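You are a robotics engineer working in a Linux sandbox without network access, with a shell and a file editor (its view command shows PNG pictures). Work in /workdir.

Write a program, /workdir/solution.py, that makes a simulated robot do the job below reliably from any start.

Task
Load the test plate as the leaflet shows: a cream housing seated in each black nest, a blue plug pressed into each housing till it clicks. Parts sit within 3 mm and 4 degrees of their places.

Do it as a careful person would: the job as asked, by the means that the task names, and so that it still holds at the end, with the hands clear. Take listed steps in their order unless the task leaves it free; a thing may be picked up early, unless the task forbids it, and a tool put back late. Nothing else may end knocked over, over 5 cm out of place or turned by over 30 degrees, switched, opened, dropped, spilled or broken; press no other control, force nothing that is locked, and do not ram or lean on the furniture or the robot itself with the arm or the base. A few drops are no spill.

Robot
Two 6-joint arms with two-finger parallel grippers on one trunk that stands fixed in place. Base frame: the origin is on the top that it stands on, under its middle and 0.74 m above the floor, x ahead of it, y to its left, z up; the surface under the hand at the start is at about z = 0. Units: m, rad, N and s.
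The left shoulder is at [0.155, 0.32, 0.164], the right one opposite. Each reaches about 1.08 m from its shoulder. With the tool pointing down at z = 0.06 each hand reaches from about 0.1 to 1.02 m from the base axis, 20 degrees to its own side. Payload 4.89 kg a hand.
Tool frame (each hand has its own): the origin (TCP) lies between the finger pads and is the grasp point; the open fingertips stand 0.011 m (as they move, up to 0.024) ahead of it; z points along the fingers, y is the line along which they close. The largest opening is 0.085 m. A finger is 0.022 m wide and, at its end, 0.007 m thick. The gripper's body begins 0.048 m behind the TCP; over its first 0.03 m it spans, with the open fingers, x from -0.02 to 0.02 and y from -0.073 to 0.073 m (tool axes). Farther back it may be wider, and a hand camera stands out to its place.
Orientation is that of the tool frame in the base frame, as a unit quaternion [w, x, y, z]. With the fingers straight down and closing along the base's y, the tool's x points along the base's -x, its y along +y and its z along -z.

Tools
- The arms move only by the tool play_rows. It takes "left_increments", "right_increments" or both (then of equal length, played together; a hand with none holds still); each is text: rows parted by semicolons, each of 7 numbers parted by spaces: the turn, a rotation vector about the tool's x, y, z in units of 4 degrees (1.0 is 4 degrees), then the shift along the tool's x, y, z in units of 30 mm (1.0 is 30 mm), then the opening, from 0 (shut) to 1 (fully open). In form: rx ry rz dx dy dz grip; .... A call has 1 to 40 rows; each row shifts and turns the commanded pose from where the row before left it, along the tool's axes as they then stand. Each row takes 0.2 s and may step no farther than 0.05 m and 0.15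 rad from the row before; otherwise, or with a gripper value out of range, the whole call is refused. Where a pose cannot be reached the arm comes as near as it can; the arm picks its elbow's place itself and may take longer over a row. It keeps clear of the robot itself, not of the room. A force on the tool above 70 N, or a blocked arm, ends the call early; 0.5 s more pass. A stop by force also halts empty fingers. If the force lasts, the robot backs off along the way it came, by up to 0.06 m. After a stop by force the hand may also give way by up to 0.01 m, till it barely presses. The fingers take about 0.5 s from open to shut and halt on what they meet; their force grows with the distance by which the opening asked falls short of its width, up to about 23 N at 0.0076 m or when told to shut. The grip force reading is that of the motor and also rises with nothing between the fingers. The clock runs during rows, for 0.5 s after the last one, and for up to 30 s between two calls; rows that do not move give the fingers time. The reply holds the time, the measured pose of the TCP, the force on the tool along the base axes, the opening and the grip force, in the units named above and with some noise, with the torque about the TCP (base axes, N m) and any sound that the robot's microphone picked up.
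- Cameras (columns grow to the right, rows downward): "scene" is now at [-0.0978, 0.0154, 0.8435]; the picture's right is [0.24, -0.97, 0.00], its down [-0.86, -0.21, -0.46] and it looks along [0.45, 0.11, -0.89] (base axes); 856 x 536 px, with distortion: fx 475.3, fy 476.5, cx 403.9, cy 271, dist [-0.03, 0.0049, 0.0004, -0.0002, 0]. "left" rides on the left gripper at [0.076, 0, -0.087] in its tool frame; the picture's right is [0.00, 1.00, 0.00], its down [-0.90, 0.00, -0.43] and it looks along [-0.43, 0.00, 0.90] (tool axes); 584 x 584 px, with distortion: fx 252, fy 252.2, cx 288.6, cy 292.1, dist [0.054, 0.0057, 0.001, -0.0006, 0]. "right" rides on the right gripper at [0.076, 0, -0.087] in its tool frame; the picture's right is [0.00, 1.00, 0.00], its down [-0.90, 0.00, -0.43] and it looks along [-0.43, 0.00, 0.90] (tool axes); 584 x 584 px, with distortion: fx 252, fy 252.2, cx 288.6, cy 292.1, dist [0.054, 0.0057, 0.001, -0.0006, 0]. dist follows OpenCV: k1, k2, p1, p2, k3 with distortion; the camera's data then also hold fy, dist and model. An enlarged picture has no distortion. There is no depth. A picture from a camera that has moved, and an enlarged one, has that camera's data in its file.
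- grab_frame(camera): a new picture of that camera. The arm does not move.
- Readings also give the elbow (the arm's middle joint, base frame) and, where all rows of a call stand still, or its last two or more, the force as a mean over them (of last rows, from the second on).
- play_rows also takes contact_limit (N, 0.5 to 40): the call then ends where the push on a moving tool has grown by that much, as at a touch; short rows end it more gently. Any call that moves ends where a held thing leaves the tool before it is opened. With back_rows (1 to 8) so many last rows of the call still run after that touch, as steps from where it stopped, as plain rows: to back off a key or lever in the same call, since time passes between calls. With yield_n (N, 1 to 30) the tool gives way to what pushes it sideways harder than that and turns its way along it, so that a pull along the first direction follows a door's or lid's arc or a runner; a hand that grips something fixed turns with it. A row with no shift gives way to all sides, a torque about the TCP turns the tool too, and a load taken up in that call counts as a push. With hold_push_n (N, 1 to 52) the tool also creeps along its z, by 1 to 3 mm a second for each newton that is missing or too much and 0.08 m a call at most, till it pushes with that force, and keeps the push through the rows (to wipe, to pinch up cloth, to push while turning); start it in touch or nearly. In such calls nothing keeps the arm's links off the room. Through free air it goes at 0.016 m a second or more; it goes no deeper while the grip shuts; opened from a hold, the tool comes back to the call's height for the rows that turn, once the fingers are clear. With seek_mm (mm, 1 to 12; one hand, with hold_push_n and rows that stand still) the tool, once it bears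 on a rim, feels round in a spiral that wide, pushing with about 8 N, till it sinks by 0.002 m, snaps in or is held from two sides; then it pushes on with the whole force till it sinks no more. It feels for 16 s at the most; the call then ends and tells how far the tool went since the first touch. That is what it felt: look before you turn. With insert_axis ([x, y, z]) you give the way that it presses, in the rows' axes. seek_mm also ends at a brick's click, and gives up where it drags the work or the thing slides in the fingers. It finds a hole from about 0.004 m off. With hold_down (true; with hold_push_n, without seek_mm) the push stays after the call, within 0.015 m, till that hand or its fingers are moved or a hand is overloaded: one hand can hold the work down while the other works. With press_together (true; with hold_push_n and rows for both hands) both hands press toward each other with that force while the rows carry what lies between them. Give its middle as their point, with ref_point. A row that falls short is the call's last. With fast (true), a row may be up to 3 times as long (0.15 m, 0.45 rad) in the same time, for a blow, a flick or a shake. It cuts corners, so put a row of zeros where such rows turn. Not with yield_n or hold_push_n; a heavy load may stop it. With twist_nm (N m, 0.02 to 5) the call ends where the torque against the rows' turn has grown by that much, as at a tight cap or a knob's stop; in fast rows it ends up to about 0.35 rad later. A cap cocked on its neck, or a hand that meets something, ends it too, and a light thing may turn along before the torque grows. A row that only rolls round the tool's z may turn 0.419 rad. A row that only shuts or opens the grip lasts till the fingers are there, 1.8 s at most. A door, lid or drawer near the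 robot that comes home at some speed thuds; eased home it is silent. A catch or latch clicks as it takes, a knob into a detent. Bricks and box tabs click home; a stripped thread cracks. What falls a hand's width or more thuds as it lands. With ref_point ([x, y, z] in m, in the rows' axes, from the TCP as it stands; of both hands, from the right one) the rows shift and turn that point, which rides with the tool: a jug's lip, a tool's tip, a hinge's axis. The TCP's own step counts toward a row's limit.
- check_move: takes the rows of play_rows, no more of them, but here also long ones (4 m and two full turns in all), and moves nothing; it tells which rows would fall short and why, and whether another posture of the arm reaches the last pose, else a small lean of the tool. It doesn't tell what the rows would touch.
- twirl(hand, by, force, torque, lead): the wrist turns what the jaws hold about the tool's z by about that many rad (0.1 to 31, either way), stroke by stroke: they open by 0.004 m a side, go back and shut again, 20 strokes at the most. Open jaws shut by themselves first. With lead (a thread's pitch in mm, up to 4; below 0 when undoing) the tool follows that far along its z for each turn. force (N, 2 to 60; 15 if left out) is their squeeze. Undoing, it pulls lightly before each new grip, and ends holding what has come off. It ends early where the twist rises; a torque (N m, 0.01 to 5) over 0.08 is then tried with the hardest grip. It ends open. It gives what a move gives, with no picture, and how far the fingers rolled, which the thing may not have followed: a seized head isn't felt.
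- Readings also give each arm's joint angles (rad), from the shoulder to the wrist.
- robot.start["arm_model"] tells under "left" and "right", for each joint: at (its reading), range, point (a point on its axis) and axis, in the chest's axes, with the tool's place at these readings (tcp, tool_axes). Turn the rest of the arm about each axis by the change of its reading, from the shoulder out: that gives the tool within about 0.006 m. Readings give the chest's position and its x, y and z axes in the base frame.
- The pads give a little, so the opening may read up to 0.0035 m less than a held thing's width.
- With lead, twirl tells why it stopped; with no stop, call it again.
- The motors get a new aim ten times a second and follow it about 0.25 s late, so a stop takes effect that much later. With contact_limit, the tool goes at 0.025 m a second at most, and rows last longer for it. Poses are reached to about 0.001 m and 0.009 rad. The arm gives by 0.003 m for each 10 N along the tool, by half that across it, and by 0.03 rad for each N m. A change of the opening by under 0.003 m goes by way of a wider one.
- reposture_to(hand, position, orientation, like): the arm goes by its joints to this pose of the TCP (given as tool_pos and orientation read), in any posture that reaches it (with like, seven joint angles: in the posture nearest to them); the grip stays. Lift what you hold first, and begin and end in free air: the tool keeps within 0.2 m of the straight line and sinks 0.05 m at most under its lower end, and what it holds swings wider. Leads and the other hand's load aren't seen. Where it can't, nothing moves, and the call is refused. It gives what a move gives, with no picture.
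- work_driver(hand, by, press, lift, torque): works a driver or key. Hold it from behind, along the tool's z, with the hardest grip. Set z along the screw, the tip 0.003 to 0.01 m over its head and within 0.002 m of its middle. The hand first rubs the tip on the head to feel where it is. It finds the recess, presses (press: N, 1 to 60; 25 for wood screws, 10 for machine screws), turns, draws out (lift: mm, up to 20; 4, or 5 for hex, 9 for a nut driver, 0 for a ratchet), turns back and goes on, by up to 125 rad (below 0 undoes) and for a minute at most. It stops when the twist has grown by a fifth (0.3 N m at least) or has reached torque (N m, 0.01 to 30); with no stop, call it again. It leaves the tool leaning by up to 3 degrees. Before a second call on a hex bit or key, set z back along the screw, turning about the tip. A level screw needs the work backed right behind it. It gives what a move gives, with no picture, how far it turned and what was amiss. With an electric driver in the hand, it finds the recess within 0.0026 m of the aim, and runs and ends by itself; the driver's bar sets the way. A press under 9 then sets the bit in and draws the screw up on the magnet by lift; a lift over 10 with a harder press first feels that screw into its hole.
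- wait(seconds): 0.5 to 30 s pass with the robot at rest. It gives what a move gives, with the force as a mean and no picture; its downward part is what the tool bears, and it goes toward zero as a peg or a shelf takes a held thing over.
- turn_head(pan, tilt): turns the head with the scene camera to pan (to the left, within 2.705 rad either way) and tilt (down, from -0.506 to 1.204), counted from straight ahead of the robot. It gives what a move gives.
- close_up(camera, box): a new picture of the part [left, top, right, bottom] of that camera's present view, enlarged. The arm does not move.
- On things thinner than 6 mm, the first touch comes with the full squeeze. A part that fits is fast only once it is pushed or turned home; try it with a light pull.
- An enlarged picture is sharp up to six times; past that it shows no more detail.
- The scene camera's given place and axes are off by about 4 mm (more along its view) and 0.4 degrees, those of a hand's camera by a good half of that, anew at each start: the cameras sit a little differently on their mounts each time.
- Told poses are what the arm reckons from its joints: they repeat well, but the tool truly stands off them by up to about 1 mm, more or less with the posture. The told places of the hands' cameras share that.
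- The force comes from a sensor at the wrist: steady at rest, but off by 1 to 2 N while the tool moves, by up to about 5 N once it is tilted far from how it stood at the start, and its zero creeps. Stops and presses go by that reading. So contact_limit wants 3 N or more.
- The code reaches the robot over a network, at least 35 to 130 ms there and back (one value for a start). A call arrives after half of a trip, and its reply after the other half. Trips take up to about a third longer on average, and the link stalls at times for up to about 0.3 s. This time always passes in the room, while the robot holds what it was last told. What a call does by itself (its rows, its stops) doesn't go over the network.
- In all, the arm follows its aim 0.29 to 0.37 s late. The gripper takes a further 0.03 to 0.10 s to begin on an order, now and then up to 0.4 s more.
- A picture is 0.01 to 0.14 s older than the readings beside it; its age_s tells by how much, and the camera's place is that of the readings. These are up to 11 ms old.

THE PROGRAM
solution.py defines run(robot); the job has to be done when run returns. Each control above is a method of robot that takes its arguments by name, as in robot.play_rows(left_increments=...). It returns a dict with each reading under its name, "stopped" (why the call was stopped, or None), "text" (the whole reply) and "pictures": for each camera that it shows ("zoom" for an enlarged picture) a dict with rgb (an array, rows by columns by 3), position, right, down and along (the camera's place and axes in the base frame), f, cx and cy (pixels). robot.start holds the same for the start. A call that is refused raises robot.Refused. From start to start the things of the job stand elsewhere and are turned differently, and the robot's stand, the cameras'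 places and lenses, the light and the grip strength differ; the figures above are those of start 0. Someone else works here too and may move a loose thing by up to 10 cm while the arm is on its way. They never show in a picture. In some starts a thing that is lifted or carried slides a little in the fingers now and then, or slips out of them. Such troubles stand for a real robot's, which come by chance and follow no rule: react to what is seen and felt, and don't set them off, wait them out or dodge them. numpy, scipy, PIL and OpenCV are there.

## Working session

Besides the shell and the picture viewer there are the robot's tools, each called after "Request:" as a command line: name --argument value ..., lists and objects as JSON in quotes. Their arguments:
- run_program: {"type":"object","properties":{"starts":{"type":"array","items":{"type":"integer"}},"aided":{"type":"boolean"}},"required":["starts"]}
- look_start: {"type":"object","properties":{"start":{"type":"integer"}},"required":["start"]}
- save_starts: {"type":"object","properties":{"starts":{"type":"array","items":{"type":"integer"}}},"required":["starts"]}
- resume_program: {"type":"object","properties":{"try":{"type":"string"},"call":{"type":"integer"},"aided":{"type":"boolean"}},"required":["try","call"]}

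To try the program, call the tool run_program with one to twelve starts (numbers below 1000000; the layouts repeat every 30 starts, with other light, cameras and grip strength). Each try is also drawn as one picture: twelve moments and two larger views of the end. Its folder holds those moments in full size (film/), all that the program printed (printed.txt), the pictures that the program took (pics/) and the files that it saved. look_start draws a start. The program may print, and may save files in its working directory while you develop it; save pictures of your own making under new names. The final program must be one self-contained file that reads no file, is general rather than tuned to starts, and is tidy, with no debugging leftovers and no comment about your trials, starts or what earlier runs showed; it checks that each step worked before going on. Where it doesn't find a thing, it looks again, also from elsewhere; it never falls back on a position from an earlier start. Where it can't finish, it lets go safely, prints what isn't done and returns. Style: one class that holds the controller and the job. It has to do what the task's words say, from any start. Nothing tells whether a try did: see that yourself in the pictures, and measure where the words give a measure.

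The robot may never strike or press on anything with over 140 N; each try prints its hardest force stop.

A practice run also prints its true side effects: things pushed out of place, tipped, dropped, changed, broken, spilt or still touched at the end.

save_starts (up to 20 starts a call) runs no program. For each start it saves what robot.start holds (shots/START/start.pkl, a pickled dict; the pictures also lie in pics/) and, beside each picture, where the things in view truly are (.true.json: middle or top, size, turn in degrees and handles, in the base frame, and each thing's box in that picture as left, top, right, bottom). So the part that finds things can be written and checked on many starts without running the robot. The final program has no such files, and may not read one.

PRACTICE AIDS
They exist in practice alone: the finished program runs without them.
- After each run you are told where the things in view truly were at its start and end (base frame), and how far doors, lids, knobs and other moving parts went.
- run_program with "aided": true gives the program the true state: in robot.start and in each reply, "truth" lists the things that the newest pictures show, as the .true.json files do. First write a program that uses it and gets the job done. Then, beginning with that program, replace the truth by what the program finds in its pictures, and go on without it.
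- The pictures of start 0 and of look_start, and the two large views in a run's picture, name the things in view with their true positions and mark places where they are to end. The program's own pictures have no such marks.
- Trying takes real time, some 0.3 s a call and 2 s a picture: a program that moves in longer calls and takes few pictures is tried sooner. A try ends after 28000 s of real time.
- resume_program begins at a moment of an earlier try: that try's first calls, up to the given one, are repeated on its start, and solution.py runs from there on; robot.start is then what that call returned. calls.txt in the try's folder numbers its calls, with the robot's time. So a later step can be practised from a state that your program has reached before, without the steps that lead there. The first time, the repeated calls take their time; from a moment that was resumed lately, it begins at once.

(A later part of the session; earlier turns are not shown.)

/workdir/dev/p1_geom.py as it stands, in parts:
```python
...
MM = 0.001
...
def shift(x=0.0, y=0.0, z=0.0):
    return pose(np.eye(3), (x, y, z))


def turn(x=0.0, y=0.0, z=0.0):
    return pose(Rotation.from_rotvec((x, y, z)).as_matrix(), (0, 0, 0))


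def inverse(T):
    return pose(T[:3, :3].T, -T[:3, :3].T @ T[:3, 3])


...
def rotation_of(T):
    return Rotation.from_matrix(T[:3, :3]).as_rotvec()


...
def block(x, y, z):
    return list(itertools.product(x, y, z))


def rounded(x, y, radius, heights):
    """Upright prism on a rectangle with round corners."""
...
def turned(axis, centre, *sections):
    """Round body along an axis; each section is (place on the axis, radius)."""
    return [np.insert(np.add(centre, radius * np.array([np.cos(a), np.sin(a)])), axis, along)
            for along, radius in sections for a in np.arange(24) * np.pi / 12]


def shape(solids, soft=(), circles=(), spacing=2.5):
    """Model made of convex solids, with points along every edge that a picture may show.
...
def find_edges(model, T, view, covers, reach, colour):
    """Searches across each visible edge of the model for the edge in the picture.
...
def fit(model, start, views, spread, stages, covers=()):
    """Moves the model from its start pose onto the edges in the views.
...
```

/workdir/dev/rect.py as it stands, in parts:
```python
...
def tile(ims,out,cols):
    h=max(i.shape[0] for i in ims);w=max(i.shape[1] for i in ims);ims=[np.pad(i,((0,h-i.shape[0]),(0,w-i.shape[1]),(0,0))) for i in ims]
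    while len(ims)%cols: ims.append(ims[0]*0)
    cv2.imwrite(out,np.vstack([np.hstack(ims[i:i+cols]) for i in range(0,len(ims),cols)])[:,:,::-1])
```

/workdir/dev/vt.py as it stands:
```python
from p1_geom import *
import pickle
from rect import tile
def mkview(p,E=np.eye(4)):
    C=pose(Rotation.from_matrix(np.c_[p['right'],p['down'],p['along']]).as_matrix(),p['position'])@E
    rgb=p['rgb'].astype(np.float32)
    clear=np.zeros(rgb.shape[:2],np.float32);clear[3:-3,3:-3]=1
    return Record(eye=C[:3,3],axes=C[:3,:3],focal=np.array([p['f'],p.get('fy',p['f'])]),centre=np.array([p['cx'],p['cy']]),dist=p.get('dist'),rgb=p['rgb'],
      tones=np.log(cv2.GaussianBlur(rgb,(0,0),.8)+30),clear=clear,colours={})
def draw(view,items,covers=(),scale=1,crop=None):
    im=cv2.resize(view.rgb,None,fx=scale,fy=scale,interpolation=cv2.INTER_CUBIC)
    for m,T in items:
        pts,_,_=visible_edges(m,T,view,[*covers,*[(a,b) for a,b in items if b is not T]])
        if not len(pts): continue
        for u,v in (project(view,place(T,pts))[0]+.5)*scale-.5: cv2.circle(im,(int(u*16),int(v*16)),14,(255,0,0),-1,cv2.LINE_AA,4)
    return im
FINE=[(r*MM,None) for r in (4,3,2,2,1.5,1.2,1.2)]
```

View /workdir/dev/a.png

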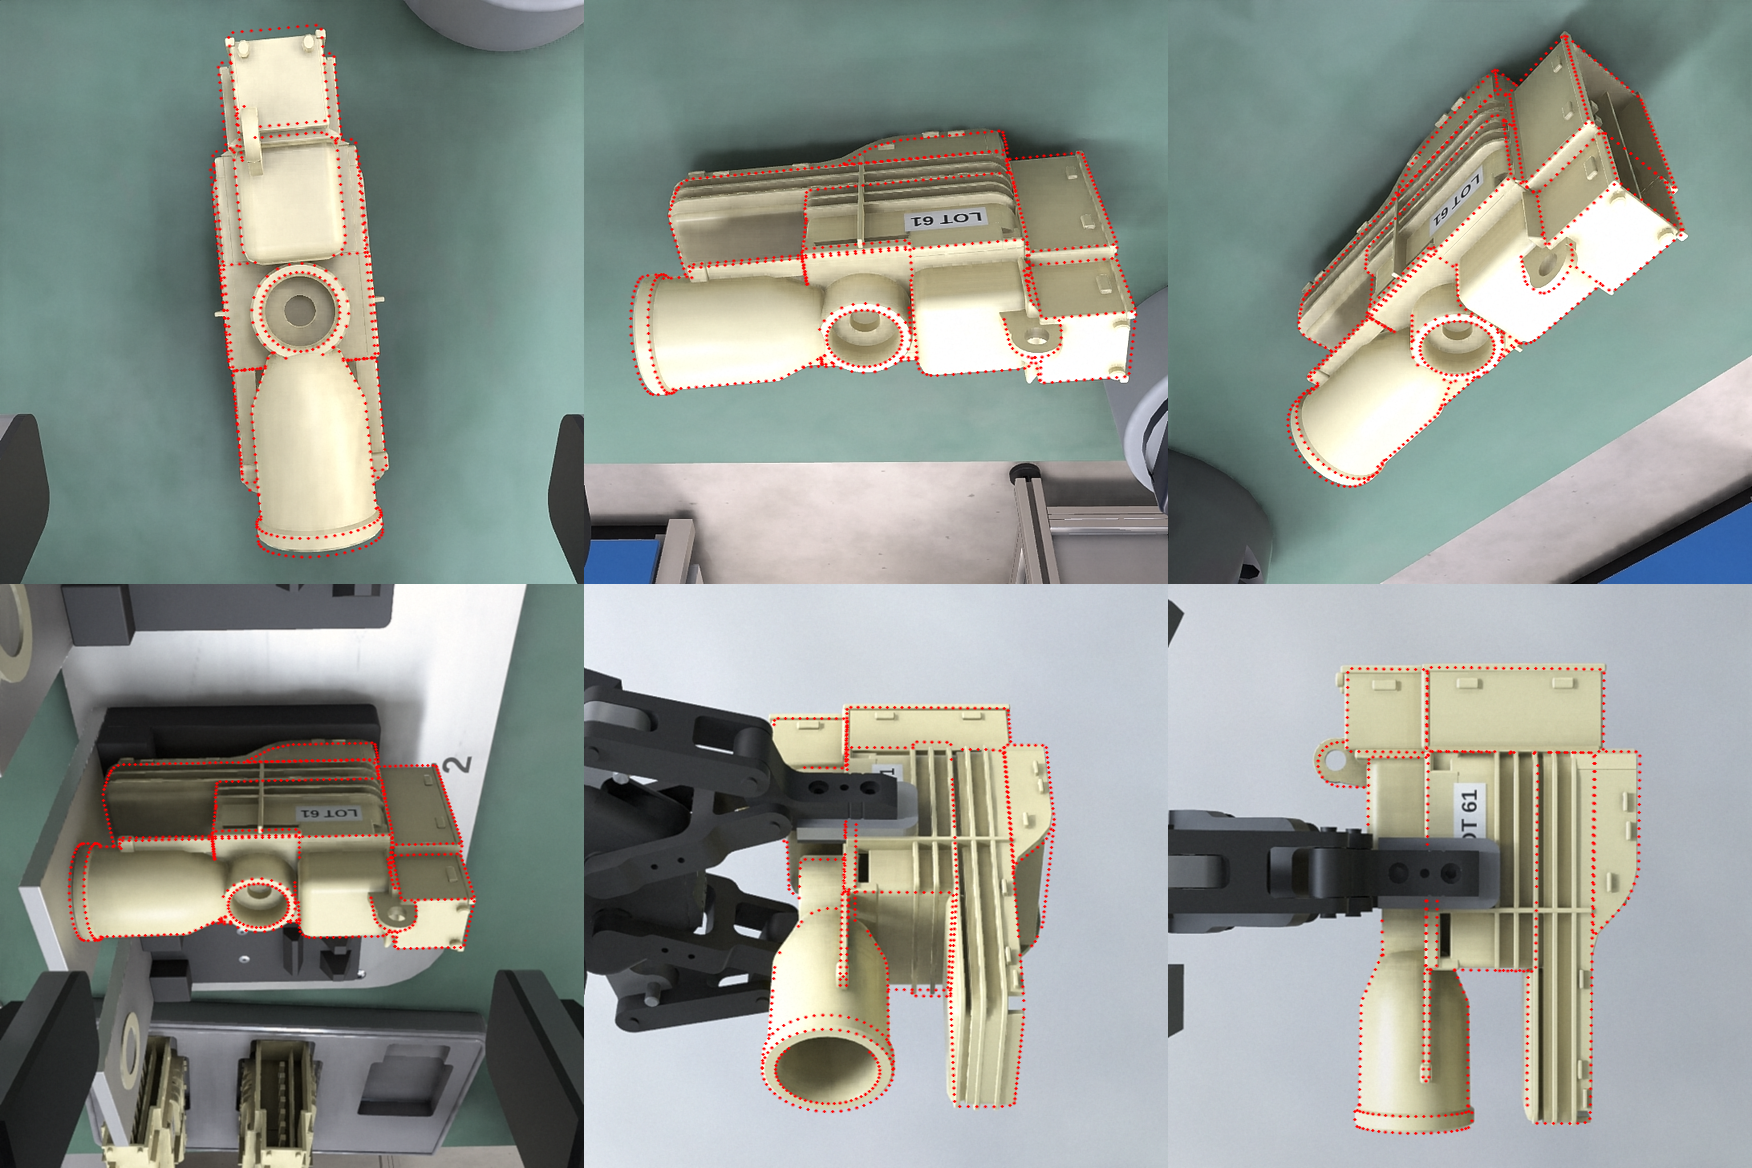

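```bash
cd /workdir/dev; cat > g6.py <<'E'
from vt import *
import time,sys,json,glob
L6=pickle.load(open('../runs/006_start24/log.pkl','rb'));L9=pickle.load(open('../runs/009_start84/log.pkl','rb'));L5=pickle.load(open('../runs/005_start24/log.pkl','rb'))
def H(p):
    g=Record(**p)
    return shape(solids=[
        [(x, y, z) for x, z in ((g.fx, 0), (g.f1, 0), (0, g.f2), (g.f3, 14), (g.fx, 14)) for y in (-g.fy, g.fy)],
        block((g.mx0, g.mx1), (-g.my, g.my), (33, g.mz)),
        block((g.mx0, g.px1), (-g.py, g.py), (g.pz0, g.mz+.2)),
        block((g.cx0, g.cx1), (-g.cy, g.cy), (g.cz0, g.cz1)),
        block((g.ux0, g.ux1), (-g.uy, g.uy), (g.cz1, g.uz)),
        block((g.ax, g.mx0), (-g.ay, g.ay), (g.az-1.8, g.az)),
        turned(0, (0, g.tz), (g.tx0, g.tr), (g.tx1, g.tr)),
        turned(2, (g.Px,0), (66, g.Pr), (g.Pz, g.Pr))],
      soft=[rounded((g.sx, 46), (-g.sy, g.sy), 7, (g.sz0, g.sz1)) + rounded((g.sx, 46), (-g.fy, g.fy), 5, (g.sz,)),
        rounded((g.mx0, 46), (-g.ry, g.ry),4, (32, g.rz)),
        turned(0, (0, g.tz), (g.tx1, g.r1), (g.x2, g.r2), (-17.5, g.r3)),
        rounded((g.bx0, g.bx1), (-g.by, g.by), 4, (66, g.bz-2.5)) + rounded((g.bx0+1.5, g.bx1), (-g.by+2, g.by-2), 3, (g.bz,)),
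        turned(1, (g.lx, g.lz), (g.ly0, g.lr), (g.ly1, g.lr)) + block((g.lx-g.lr, g.lx+g.lr), (g.ly0, g.ly1), (85,))],
      circles=[(2, 1, (g.Px,0), g.Pz, g.Pi), (0, -1, (0, g.tz), g.tx0, g.ti)])
hp=dict(fx=47,f1=9,f2=3.5,f3=-11,fy=23.5,mx0=-22,mx1=46.5,my=22.3,mz=66.3,px1=11,py=23.3,pz0=63,cx0=47,cx1=73.5,cy=18,cz0=11,cz1=67,ux0=47,ux1=72.5,uy=12.8,uz=92.5,ax=-57,ay=22.5,az=66.8,tz=70.3,tx0=-74,tr=19.2,tx1=-68.7,Px=-5.2,Pr=14.3,Pz=80.6,Pi=11.6,ti=15.2,sx=-70.5,sy=25.3,sz0=19,sz1=32,sz=14.3,ry=25.3,rz=44.5,r1=17.8,x2=-34,r2=17.5,r3=10.5,bx0=10.5,bx1=45.5,by=15,bz=85.5,lx=44.5,lz=96.3,ly0=8.3,ly1=12,lr=7.3)
def PL(p):
    g=Record(**p)
    return shape(solids=[rounded((g.x0, 20), (-g.y, g.y), g.r, (0, g.z)) + block((g.x1,), (-g.y, g.y), (0, g.z))]
    + [np.add(s, (0, y, 0)) for y in (110,0,-110) for s in (rounded((g.n0, g.n1), (-g.ny, g.ny), 3, (g.z, g.nz)),block((g.b0, g.n1), (g.by, g.ny), (g.nz, g.bz)),block((g.b0, g.n1), (-g.ny, -g.by), (g.nz, g.bz)),block((g.u0, g.u1), (-g.uy, g.uy), (g.z, g.uz)))],
    circles=[m for y in (110,0,-110) for m in ((2, 1, (0, y - 12), g.nz+.3, g.sr), (2, 1, (0, y + 12), g.nz+.3, g.sr),(0, -1, (y, g.rz), g.u0-.3, g.r1), (0, -1, (y, g.rz), g.u0-.3, g.r2))],spacing=4)
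pp=dict(x0=-127,x1=57,y=170,r=45,z=12,n0=-67.5,n1=54.5,ny=33,nz=30,b0=33,by=11,bz=43,u0=54.8,u1=62,uy=33,uz=133,sr=3.1,rz=100.5,r1=17.5,r2=11)
def PG(p):
    g=Record(**p)
    return shape(solids=[turned(2, (0, 0), (g.f0, g.fr), (g.f1, g.fr))],soft=[turned(2, (0, 0), (0, g.s0), (2, g.s1), (g.f0, g.s1)),turned(2, (0, 0), (g.f1, g.k0), (25, g.k1), (26, g.k2))],circles=[(2, 1, (0, 0), 26, g.k2)], spacing=1.5)
gp=dict(f0=7,f1=9.5,fr=14.5,s0=10,s1=11.2,k0=9.2,k1=9.2,k2=7.9)
which=sys.argv[1]
if which=='h':
    jobs=[(L6[i],shift(.083,.148,0)@turn(z=np.radians(-85))) for i in (1,2,3,4,5,6)]+[(L9[i],shift(.335,.0648,.031)@turn(z=np.pi)) for i in (21,22,23,24,25)]
    G=shift(.0093,0,.068)@turn(x=np.pi);jobs+=[(L9[i],L9[i]['T']['right']@inverse(G)) for i in (4,5,6,7,8,9,12)]
    build,p,fixed=H,hp,('cx1',)
elif which=='p':
    jobs=[(L5[i],shift(.3546,.0645,0)) for i in (2,4,6,8,10)];build,p,fixed=PL,pp,('nz',)
else:
    jobs=[]
    for n in (294,296):
        j=json.load(open(f'../runs/010_start84/pics/{n}_zoom.json'));j['rgb']=cv2.imread(f'../runs/010_start84/pics/{n}_zoom.png')[:,:,::-1].copy();jobs.append((dict(pic=j,tag=''),shift(.171,-.063,0)))
    build,p,fixed=PG,gp,('fr',)
V=[];P=[]
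for l,T0 in jobs:
    v=mkview(l['pic'])
    if l['tag']=='hs': v.clear*=cv2.erode((v.rgb.max(2)>70).astype(np.float32),np.ones((5,5)))
    V.append(v);P.append(T0)
def score(p):
    m=build(p);s=[]
    for v,T in zip(V,P):
        _,_,o,c=find_edges(m,T,v,(),1.2*MM,None);s.append(np.mean(np.minimum(2*c,1)*np.exp(-(o/.0006)**2)))
    return np.mean(s)
for it,st in enumerate((.8,.5,.3,.2)):
    m=build(p);P=[fit(m,T,[v],([.02]*3 if which!='g' else [.002]*3)+[.004]*3,FINE[0 if it==0 else 3:])[0] for v,T in zip(V,P)]
    s0=score(p);print(it,s0,flush=True)
    for k in p:
        if k in fixed: continue
        for sg in (1,-1):
            moved=False
            for _ in range(3):
                q=dict(p);q[k]=round(p[k]+sg*st,2);s=score(q)
                if s>s0+2e-4: p,s0,moved=q,s,True
                else: break
            if moved:break
print(s0,p)
for (l,T0),T in zip(jobs,P): D=inverse(T0)@T;print(np.round(np.degrees(rotation_of(D)),1),np.round(D[:3,3]*1000,1))
tile([draw(v,[(build(p),T)]) for v,T in zip(V,P)][:3],f'fit_{which}.png',3)
E
export OMP_NUM_THREADS=1; (time python3 g6.py h > h.log 2>&1 &  python3 g6.py p; python3 g6.py g; wait); cat h.log
```

```text
0 0.45972311643279573
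1 0.5621249622124525
2 0.6809400891184928
3 0.7021219739539534
0.7046902963809816 {'x0': -127, 'x1': 58.6, 'y': 174.4, 'r': 46.5, 'z': 11.4, 'n0': -69.1, 'n1': 54.5, 'ny': 33.8, 'nz': 30, 'b0': 32.5, 'by': 11.3, 'bz': 43.5, 'u0': 54.8, 'u1': 62, 'uy': 33.8, 'uz': 133.5, 'sr': 3.1, 'rz': 102.1, 'r1': 17.3, 'r2': 7.9}
[0.2 0.  0.1] [ 0.9  1.5 -2.3]
[ 0.2 -0.1  0.2] [ 1.9  1.4 -1.5]
[-0.1 -0.   0.2] [-0.3  1.5 -2. ]
[ 0.2 -0.2  0.2] [ 1.9 -1.1 -1.6]
[0.1 0.  0.2] [ 0.6  2.3 -1.3]
0 0.9260851767920542
1 0.9266794101134703
2 0.9328625681473088
3 0.9522949473838599
0.9619052387615175 {'f0': 7.5, 'f1': 10.0, 'fr': 14.5, 's0': 9.7, 's1': 11.2, 'k0': 9.1, 'k1': 8.9, 'k2': 7.9}
[-0.  0.  0.] [0.1 1.2 1.6]
[0. 0. 0.] [-0.   0.3  0.7]
0 0.5754554617999812
1 0.6205261733048012
2 0.6324791512149539
3 0.6493795088029051
0.653895602652583 {'fx': 45.2, 'f1': 9.8, 'f2': 4.0, 'f3': -11, 'fy': 23.5, 'mx0': -22, 'mx1': 45.5, 'my': 22.6, 'mz': 66.3, 'px1': 11.7, 'py': 23.8, 'pz0': 62.7, 'cx0': 47, 'cx1': 73.5, 'cy': 18, 'cz0': 11, 'cz1': 66.8, 'ux0': 47, 'ux1': 72.5, 'uy': 12.8, 'uz': 92.3, 'ax': -57.5, 'ay': 22.8, 'az': 66.8, 'tz': 70.3, 'tx0': -73.5, 'tr': 19.2, 'tx1': -68.7, 'Px': -4.9, 'Pr': 14.5, 'Pz': 80.6, 'Pi': 11.5, 'ti': 15.2, 'sx': -70.5, 'sy': 25.3, 'sz0': 19.8, 'sz1': 32.8, 'sz': 14.3, 'ry': 26.1, 'rz': 45.3, 'r1': 18.8, 'x2': -32.4, 'r2': 17.5, 'r3': 11.0, 'bx0': 11.3, 'bx1': 45.2, 'by': 15, 'bz': 85.5, 'lx': 45.3, 'lz': 97.1, 'ly0': 7.5, 'ly1': 11.2, 'lr': 7.3}
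[0.7 0.2 0.6] [ 1.4 -0.3 -2. ]
[-0.1  0.4  0.4] [ 0.  -1.7 -2.3]
[-1.2 -0.   0.6] [ 2.2 -3.7 -1.6]
[-0.1  0.2  0.4] [-0.5 -2.1 -1.5]
[0.2 0.6 0.2] [-0.8 -2.6 -2.5]
[0.1 0.  0.7] [ 2.3 -1.4 -1.5]
[-0.1  0.3  0.5] [-1.3 -1.4  2.2]
[0.1 0.5 0.6] [ 0.7 -1.2  1.7]
[-1.7 -0.   0.6] [-0.4 -0.9  0.7]
[ 1.5 -0.3  0.3] [-0.9 -1.1  1.6]
[-0.2  1.   0.1] [-0.5 -0.1  0.3]
[0.1 0.1 0.1] [-1.1 -1.6 -0.3]
[-0.2  0.2  0.2] [ 0.8 -1.6 -0.4]
[0.5 0.3 0.1] [1.8 0.3 0.1]
[0.  0.2 1. ] [-1.7  1.2 -0.2]
[-0.9  0.4 -0. ] [-1.9 -1.3  0.3]
[-0.5  0.1 -1.3] [-1.3 -1.6 -0.3]
[ 0.2  0.1 -0. ] [ 2.6  1.6 -0.1]
real	1m25.667s
user	1m24.869s
sys	0m0.457s
```

```bash
cd /workdir && ls -la . dev && cat dev/p1_geom.py
```

```text
.:
total 36
drwxr-xr-x  7 agent agent 4096 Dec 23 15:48 .
drwxr-xr-x 22 root  root  4096 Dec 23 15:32 ..
drwxr-xr-x  2 agent agent 4096 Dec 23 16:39 dev
drwxr-xr-x  2 agent agent 4096 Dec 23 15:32 pics
drwxr-xr-x 11 agent agent 4096 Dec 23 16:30 runs
drwxr-xr-x 32 agent agent 4096 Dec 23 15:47 shots
-rw-r--r--  1 agent agent 7249 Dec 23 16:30 solution.py
drwxr-xr-x  3 agent agent 4096 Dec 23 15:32 start0

dev:
total 27392
drwxr-xr-x 2 agent agent    4096 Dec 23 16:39 .
drwxr-xr-x 7 agent agent    4096 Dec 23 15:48 ..
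-rw-r--r-- 1 agent agent     176 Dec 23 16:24 E24.npy
-rw-r--r-- 1 agent agent 2687181 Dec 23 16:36 a.png
-rw-r--r-- 1 agent agent  953206 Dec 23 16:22 b.png
-rw-r--r-- 1 agent agent    1306 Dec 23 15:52 e1.py
-rw-r--r-- 1 agent agent    1392 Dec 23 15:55 e2.py
-rw-r--r-- 1 agent agent    1291 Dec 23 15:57 e3.py
-rw-r--r-- 1 agent agent    1289 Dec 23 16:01 e4.py
-rw-r--r-- 1 agent agent    1801 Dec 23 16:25 e5.py
-rw-r--r-- 1 agent agent    2202 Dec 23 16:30 e6.py
-rw-r--r-- 1 agent agent  715065 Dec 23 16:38 fit_g.png
-rw-r--r-- 1 agent agent 1208332 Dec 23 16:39 fit_h.png
-rw-r--r-- 1 agent agent 1401934 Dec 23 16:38 fit_p.png
-rw-r--r-- 1 agent agent    2037 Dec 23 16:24 g1.py
-rw-r--r-- 1 agent agent     635 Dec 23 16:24 g2.py
-rw-r--r-- 1 agent agent    1110 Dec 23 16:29 g3.py
-rw-r--r-- 1 agent agent    2517 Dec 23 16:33 g4.py
-rw-r--r-- 1 agent agent     865 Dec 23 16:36 g5.py
-rw-r--r-- 1 agent agent    4667 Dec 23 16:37 g6.py
-rw-r--r-- 1 agent agent    1334 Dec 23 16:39 h.log
-rw-r--r-- 1 agent agent    5047 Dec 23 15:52 lib0.py
-rw-r--r-- 1 agent agent 4257667 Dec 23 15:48 m0.png
-rw-r--r-- 1 agent agent 3818819 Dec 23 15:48 m1.png
-rw-r--r-- 1 agent agent 4252247 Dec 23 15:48 m2.png
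-rw-r--r-- 1 agent agent 4326251 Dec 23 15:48 m3.png
-rw-r--r-- 1 agent agent 4288998 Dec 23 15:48 m4.png
-rw-r--r-- 1 agent agent     892 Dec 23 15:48 mont.py
-rw-r--r-- 1 agent agent   12465 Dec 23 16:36 p1_geom.py
-rw-r--r-- 1 agent agent    1574 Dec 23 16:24 rect.py
-rw-r--r-- 1 agent agent     796 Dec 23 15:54 sheet.py
-rw-r--r-- 1 agent agent     992 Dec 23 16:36 vt.py
"""Loads the test plate: a housing into each nest, then a plug into each housing."""
import itertools
from types import SimpleNamespace as Record

import cv2
import numpy as np
from scipy import ndimage
from scipy.spatial import ConvexHull
from scipy.spatial.transform import Rotation

MM = 0.001
UP = np.array([0.0, 0.0, 1.0])
HANDS = ("left", "right")


# ---------------------------------------------------------------- poses

def unit(v):
    return np.asarray(v, float) / np.linalg.norm(v, axis=-1, keepdims=True)


def wrap(angle):
    return (angle + np.pi) % (2 * np.pi) - np.pi


def pose(rotation, position):
    T = np.eye(4)
    T[:3, :3], T[:3, 3] = rotation, position
    return T


def shift(x=0.0, y=0.0, z=0.0):
    return pose(np.eye(3), (x, y, z))


def turn(x=0.0, y=0.0, z=0.0):
    return pose(Rotation.from_rotvec((x, y, z)).as_matrix(), (0, 0, 0))


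def inverse(T):
    return pose(T[:3, :3].T, -T[:3, :3].T @ T[:3, 3])


def place(T, points):
    return np.asarray(points, float) @ T[:3, :3].T + T[:3, 3]


def rotation_of(T):
    return Rotation.from_matrix(T[:3, :3]).as_rotvec()


def heading(T):
    return np.arctan2(T[1, 0], T[0, 0])


def lean(T):
    return np.arccos(np.clip(T[2, 2], -1, 1))


def apart(A, B):
    """Distance and angle between two poses."""
    return np.linalg.norm(A[:3, 3] - B[:3, 3]), np.linalg.norm(rotation_of(inverse(A) @ B))


def straight(A, B, step=0.01):
    """Poses on the straight way from A (left out) to B."""
    distance, angle = apart(A, B)
    count = int(max(distance / step, angle / (4 * step))) + 1
    about = rotation_of(inverse(A) @ B)
    return [pose((A @ turn(*about * s))[:3, :3], A[:3, 3] + s * (B - A)[:3, 3])
            for s in np.arange(1, count + 1) / count]


# ---------------------------------------------------------------- shapes (drawn in mm)

def block(x, y, z):
    return list(itertools.product(x, y, z))


def rounded(x, y, radius, heights):
    """Upright prism on a rectangle with round corners."""
    corners = [(x[1] - radius, y[1] - radius), (x[0] + radius, y[1] - radius),
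               (x[0] + radius, y[0] + radius), (x[1] - radius, y[0] + radius)]
    return [(cx + radius * np.cos(a), cy + radius * np.sin(a), z)
            for k, (cx, cy) in enumerate(corners)
            for a in (k + np.arange(4) / 3) * np.pi / 2 for z in heights]


def turned(axis, centre, *sections):
    """Round body along an axis; each section is (place on the axis, radius)."""
    return [np.insert(np.add(centre, radius * np.array([np.cos(a), np.sin(a)])), axis, along)
            for along, radius in sections for a in np.arange(24) * np.pi / 12]


def shape(solids, soft=(), circles=(), spacing=2.5):
    """Model made of convex solids, with points along every edge that a picture may show.

    Edges of soft solids show in outline only. Circles are marks on a face:
    (axis, side that faces out, centre, place on the axis, radius).
    An edge row holds point, direction, both face normals and whether it is sharp.
    """
    rows, planes, corners = [], [], []
    for number, points in enumerate([*solids, *soft]):
        points = np.array(points, float)
        hull = ConvexHull(points)
        corners.append(points[hull.vertices] * MM)
        planes.append(np.unique(hull.equations.round(5), axis=0) * (1, 1, 1, MM))
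        for face, neighbours in enumerate(hull.neighbors):
            for opposite, other in enumerate(neighbours):
                first, second = hull.equations[[face, other], :3]
                if other < face or first @ second > 0.9995:
                    continue
                a, b = points[np.delete(hull.simplices[face], opposite)]
                count = max(1, round(np.linalg.norm(b - a) / spacing))
                sharp = number < len(solids) and first @ second < 0.75
                rows += [[*(a + (b - a) * (k + 0.5) / count) * MM, *unit(b - a), *first, *second, sharp]
                         for k in range(count)]
    for axis, side, centre, along, radius in circles:
        normal = np.eye(3)[axis] * side
        for a in np.linspace(0, 2 * np.pi, max(10, int(9 * radius / spacing)), endpoint=False):
            spoke = np.insert([np.cos(a), np.sin(a)], axis, 0)
            point = np.insert(np.array(centre, float), axis, along) + radius * spoke
            rows.append([*point * MM, *np.cross(normal, spoke), *normal, *normal, True])
    return Record(edges=np.array(rows), planes=planes, corners=corners,
                  points=np.vstack(corners))


# Housing: origin under the middle of its foot, x toward the connector, the tube at -x.
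PORT = np.array([-5.2, 0.0, 80.6])
HOUSING = shape(
    solids=[
        [(x, y, z) for x, z in ((47, 0), (9, 0), (0, 3.5), (-11, 14), (47, 14)) for y in (-23.5, 23.5)],
        block((-22, 46.5), (-22.3, 22.3), (33, 66.3)),
        block((-22, 11), (-23.3, 23.3), (63, 66.5)),
        block((47, 73.5), (-18, 18), (11, 67)),
        block((47, 73.5), (-12.8, 12.8), (67, 92.5)),
        block((-57, -22), (-22.5, 22.5), (65, 66.8)),
        turned(0, (0, 70.3), (-74, 19.2), (-68.7, 19.2)),
        turned(2, PORT[:2], (66, 14.3), (PORT[2], 14.3)),
    ],
    soft=[
        rounded((-70.5, 47), (-25.3, 25.3), 7, (19, 32)) + rounded((-70, 47), (-23.5, 23.5), 5, (14.3,)),
        block((-22, 46), (-25.3, 25.3), (32, 44.5)),
        turned(0, (0, 70.3), (-69, 17.8), (-34, 17.5), (-17.5, 10.5)),
        rounded((10.5, 45.5), (-15, 15), 4, (66, 83)) + rounded((12, 45.5), (-13, 13), 3, (85.5,)),
        turned(1, (44.5, 96.3), (8.3, 7.3), (12, 7.3)) + block((37, 52), (8.3, 12), (85,)),
    ],
    circles=[(2, 1, PORT[:2], PORT[2], 11.6), (0, -1, (0, 70.3), -74, 15.2)])

# Plug: origin under the middle of its spigot.
PLUG = shape(
    solids=[turned(2, (0, 0), (7, 14.5), (9.5, 14.5))],
    soft=[turned(2, (0, 0), (0, 10), (2, 11.2), (7, 11.2)),
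          turned(2, (0, 0), (9.5, 9.2), (25, 9.2), (26, 8))],
    circles=[(2, 1, (0, 0), 26, 7.9)], spacing=1.5)

# Plate: origin on the bench under the middle nest's screws, x toward the uprights.
NEST_Y = (110, 0, -110)
PLATE = shape(
    solids=[rounded((-127, 20), (-170, 170), 45, (0, 12)) + block((57,), (-170, 170), (0, 12))]
    + [np.add(solid, (0, y, 0)) for y in NEST_Y for solid in (
        rounded((-67.5, 54.5), (-33, 33), 3, (12, 30)),
        block((33, 54.5), (11, 33), (30, 43)),
        block((33, 54.5), (-33, -11), (30, 43)),
        block((54.8, 62), (-33, 33), (12, 133)))],
    circles=[mark for y in NEST_Y for mark in (
        (2, 1, (0, y - 12), 30.3, 3.1), (2, 1, (0, y + 12), 30.3, 3.1),
        (0, -1, (y, 100.5), 54.5, 17.5), (0, -1, (y, 100.5), 54.5, 11))],
    spacing=4)


# ---------------------------------------------------------------- pictures

def project(view, points):
    """Pixels of points (base frame) and their depths."""
    local = (points - view.eye) @ view.axes
    depth = np.maximum(local[..., 2:], 1e-3)
    flat = local[..., :2] / depth
    if view.dist is not None:
        k1, k2, p1, p2, _ = view.dist
        flat = np.clip(flat, -2, 2)
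        x, y = flat[..., :1], flat[..., 1:]
        r2 = x * x + y * y
        flat = flat * (1 + k1 * r2 + k2 * r2 * r2) + np.concatenate(
            [2 * p1 * x * y + p2 * (r2 + 2 * x * x), p1 * (r2 + 2 * y * y) + 2 * p2 * x * y], -1)
    return flat * view.focal + view.centre, depth[..., 0]


def sample(image, pixels):
    """Picture values at a table of pixels; zero outside the picture."""
    return cv2.remap(image, np.clip(pixels, -9, 9999).astype(np.float32), None, cv2.INTER_LINEAR)


def hidden(model, T, points, eye):
    """Which points lie behind the model, as seen from the eye."""
    back = inverse(T)
    points, eye = place(back, points), place(back, eye)
    result = np.zeros(len(points), bool)
    for planes in model.planes:
        near = points @ planes[:, :3].T + planes[:, 3] + 0.25 * MM
        far = eye @ planes[:, :3].T + planes[:, 3] + 0.25 * MM
        with np.errstate(divide="ignore", invalid="ignore"):
            crossing = near / (near - far)
        enter = np.where(near > far, crossing, 0).max(1, initial=0)
        leave = np.where(near < far, crossing, 1).min(1, initial=1)
        result |= enter < leave
    return result


def visible_edges(model, T, view, covers):
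    """Edge points that the view shows, each with the way across its edge (model frame)."""
    points, along, first, second, sharp = np.split(model.edges, (3, 6, 9, 12), axis=1)
    sight = place(inverse(T), view.eye) - points
    facing = (first * sight).sum(1) > 0, (second * sight).sum(1) > 0
    outline = facing[0] != facing[1]
    keep = np.flatnonzero(outline | (facing[0] & (sharp[:, 0] > 0)))
    across = np.cross(along[keep], unit(sight[keep]))
    pixels, _ = project(view, place(T, points[keep]))
    usable = (sample(view.clear, pixels[None])[0] > 0.99) & (np.linalg.norm(across, axis=1) > 0.25)
    keep, across = keep[usable], unit(across[usable])
    across *= np.where((across * (first + second)[keep]).sum(1) < 0, -1, 1)[:, None]
    seen = np.ones(len(keep), bool)
    for cover, where in [(model, T), *covers]:
        seen[seen] = ~hidden(cover, where, place(T, points[keep[seen]]), view.eye)
    return points[keep[seen]], across[seen], outline[keep[seen]]


def find_edges(model, T, view, covers, reach, colour):
    """Searches across each visible edge of the model for the edge in the picture.

    With a colour, only the outline counts, where that colour ends. Gives the points, the
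    ways across, how far off the picture's edges lie (m) and how clear they are (0 to 1).
    """
    points, across, outline = visible_edges(model, T, view, covers)
    if colour:
        outline[outline] = ~hidden(model, T, place(T, (points + 1.5 * MM * across)[outline]), view.eye)
        points, across = points[outline], across[outline]
    if len(points) < 6:
        return points[:0], across[:0], np.zeros(0), np.zeros(0)
    depth = project(view, place(T, points))[1]
    step = max(0.7 * np.median(depth) / view.focal[0], reach / 16)
    count = int(reach / step) + 4
    offsets = np.arange(-count, count + 1) * step
    pixels, _ = project(view, place(T, points[:, None] + offsets[:, None] * across[:, None]))
    if colour:
        profile = sample(view.colours[colour], pixels)
        strength = np.maximum(-ndimage.gaussian_filter1d(profile, 1.2, axis=1, order=1), 0) / 0.12
    else:
        slope = ndimage.gaussian_filter1d(sample(view.tones, pixels), 1.0, axis=1, order=1)
        strength = np.linalg.norm(slope, axis=2) / 0.035
    before, here, after = strength[:, :-2], strength[:, 1:-1], strength[:, 2:]
    clarity = here ** 2 / (1 + here ** 2) * ((here > before) & (here >= after))
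    best = np.argmax(clarity * np.exp(-(offsets[1:-1] / max(reach, 2 * step)) ** 2), axis=1)
    before, here, after, clarity = (a[np.arange(len(best)), best] for a in (before, here, after, clarity))
    between = 0.5 * (before - after) / np.minimum(before - 2 * here + after, -1e-6)
    return points, across, offsets[1:-1][best] + step * np.clip(between, -1, 1), clarity


def fit(model, start, views, spread, stages, covers=()):
    """Moves the model from its start pose onto the edges in the views.

    spread is the doubt about that pose (turns, then shifts, on the model's axes); each stage
    is (search reach, colour or None). Gives the pose and the share of edges that agree.
    """
    T, agreement = start, 0.0
    for reach, colour in stages:
        points, across, offsets, clarity = map(np.concatenate, zip(
            *(find_edges(model, T, view, covers, reach, colour) for view in views)))
        if len(points) < 12:
            return T, 0.0
        effect = np.hstack([np.cross(points, across), across])
        moved = inverse(start) @ T
        moved = np.r_[rotation_of(moved), moved[:3, 3]]
        stiffness = (max(reach, 2 * MM) / np.asarray(spread)) ** 2
        change = np.zeros(6)
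        for scale in (reach, reach / 2, reach / 3, reach / 4, reach / 4):
            weight = clarity / (1 + ((offsets - effect @ change) / scale) ** 2) ** 2
            change = np.linalg.solve(effect.T * weight @ effect + np.diag(stiffness),
                                     effect.T * weight @ offsets - stiffness * moved)
        T = T @ shift(*change[3:]) @ turn(*change[:3])
        error = (offsets - effect @ change) / max(reach / 2, 0.6 * MM)
        agreement = np.mean(np.minimum(2 * clarity, 1) * np.exp(-error ** 2))
    return T, agreement
```

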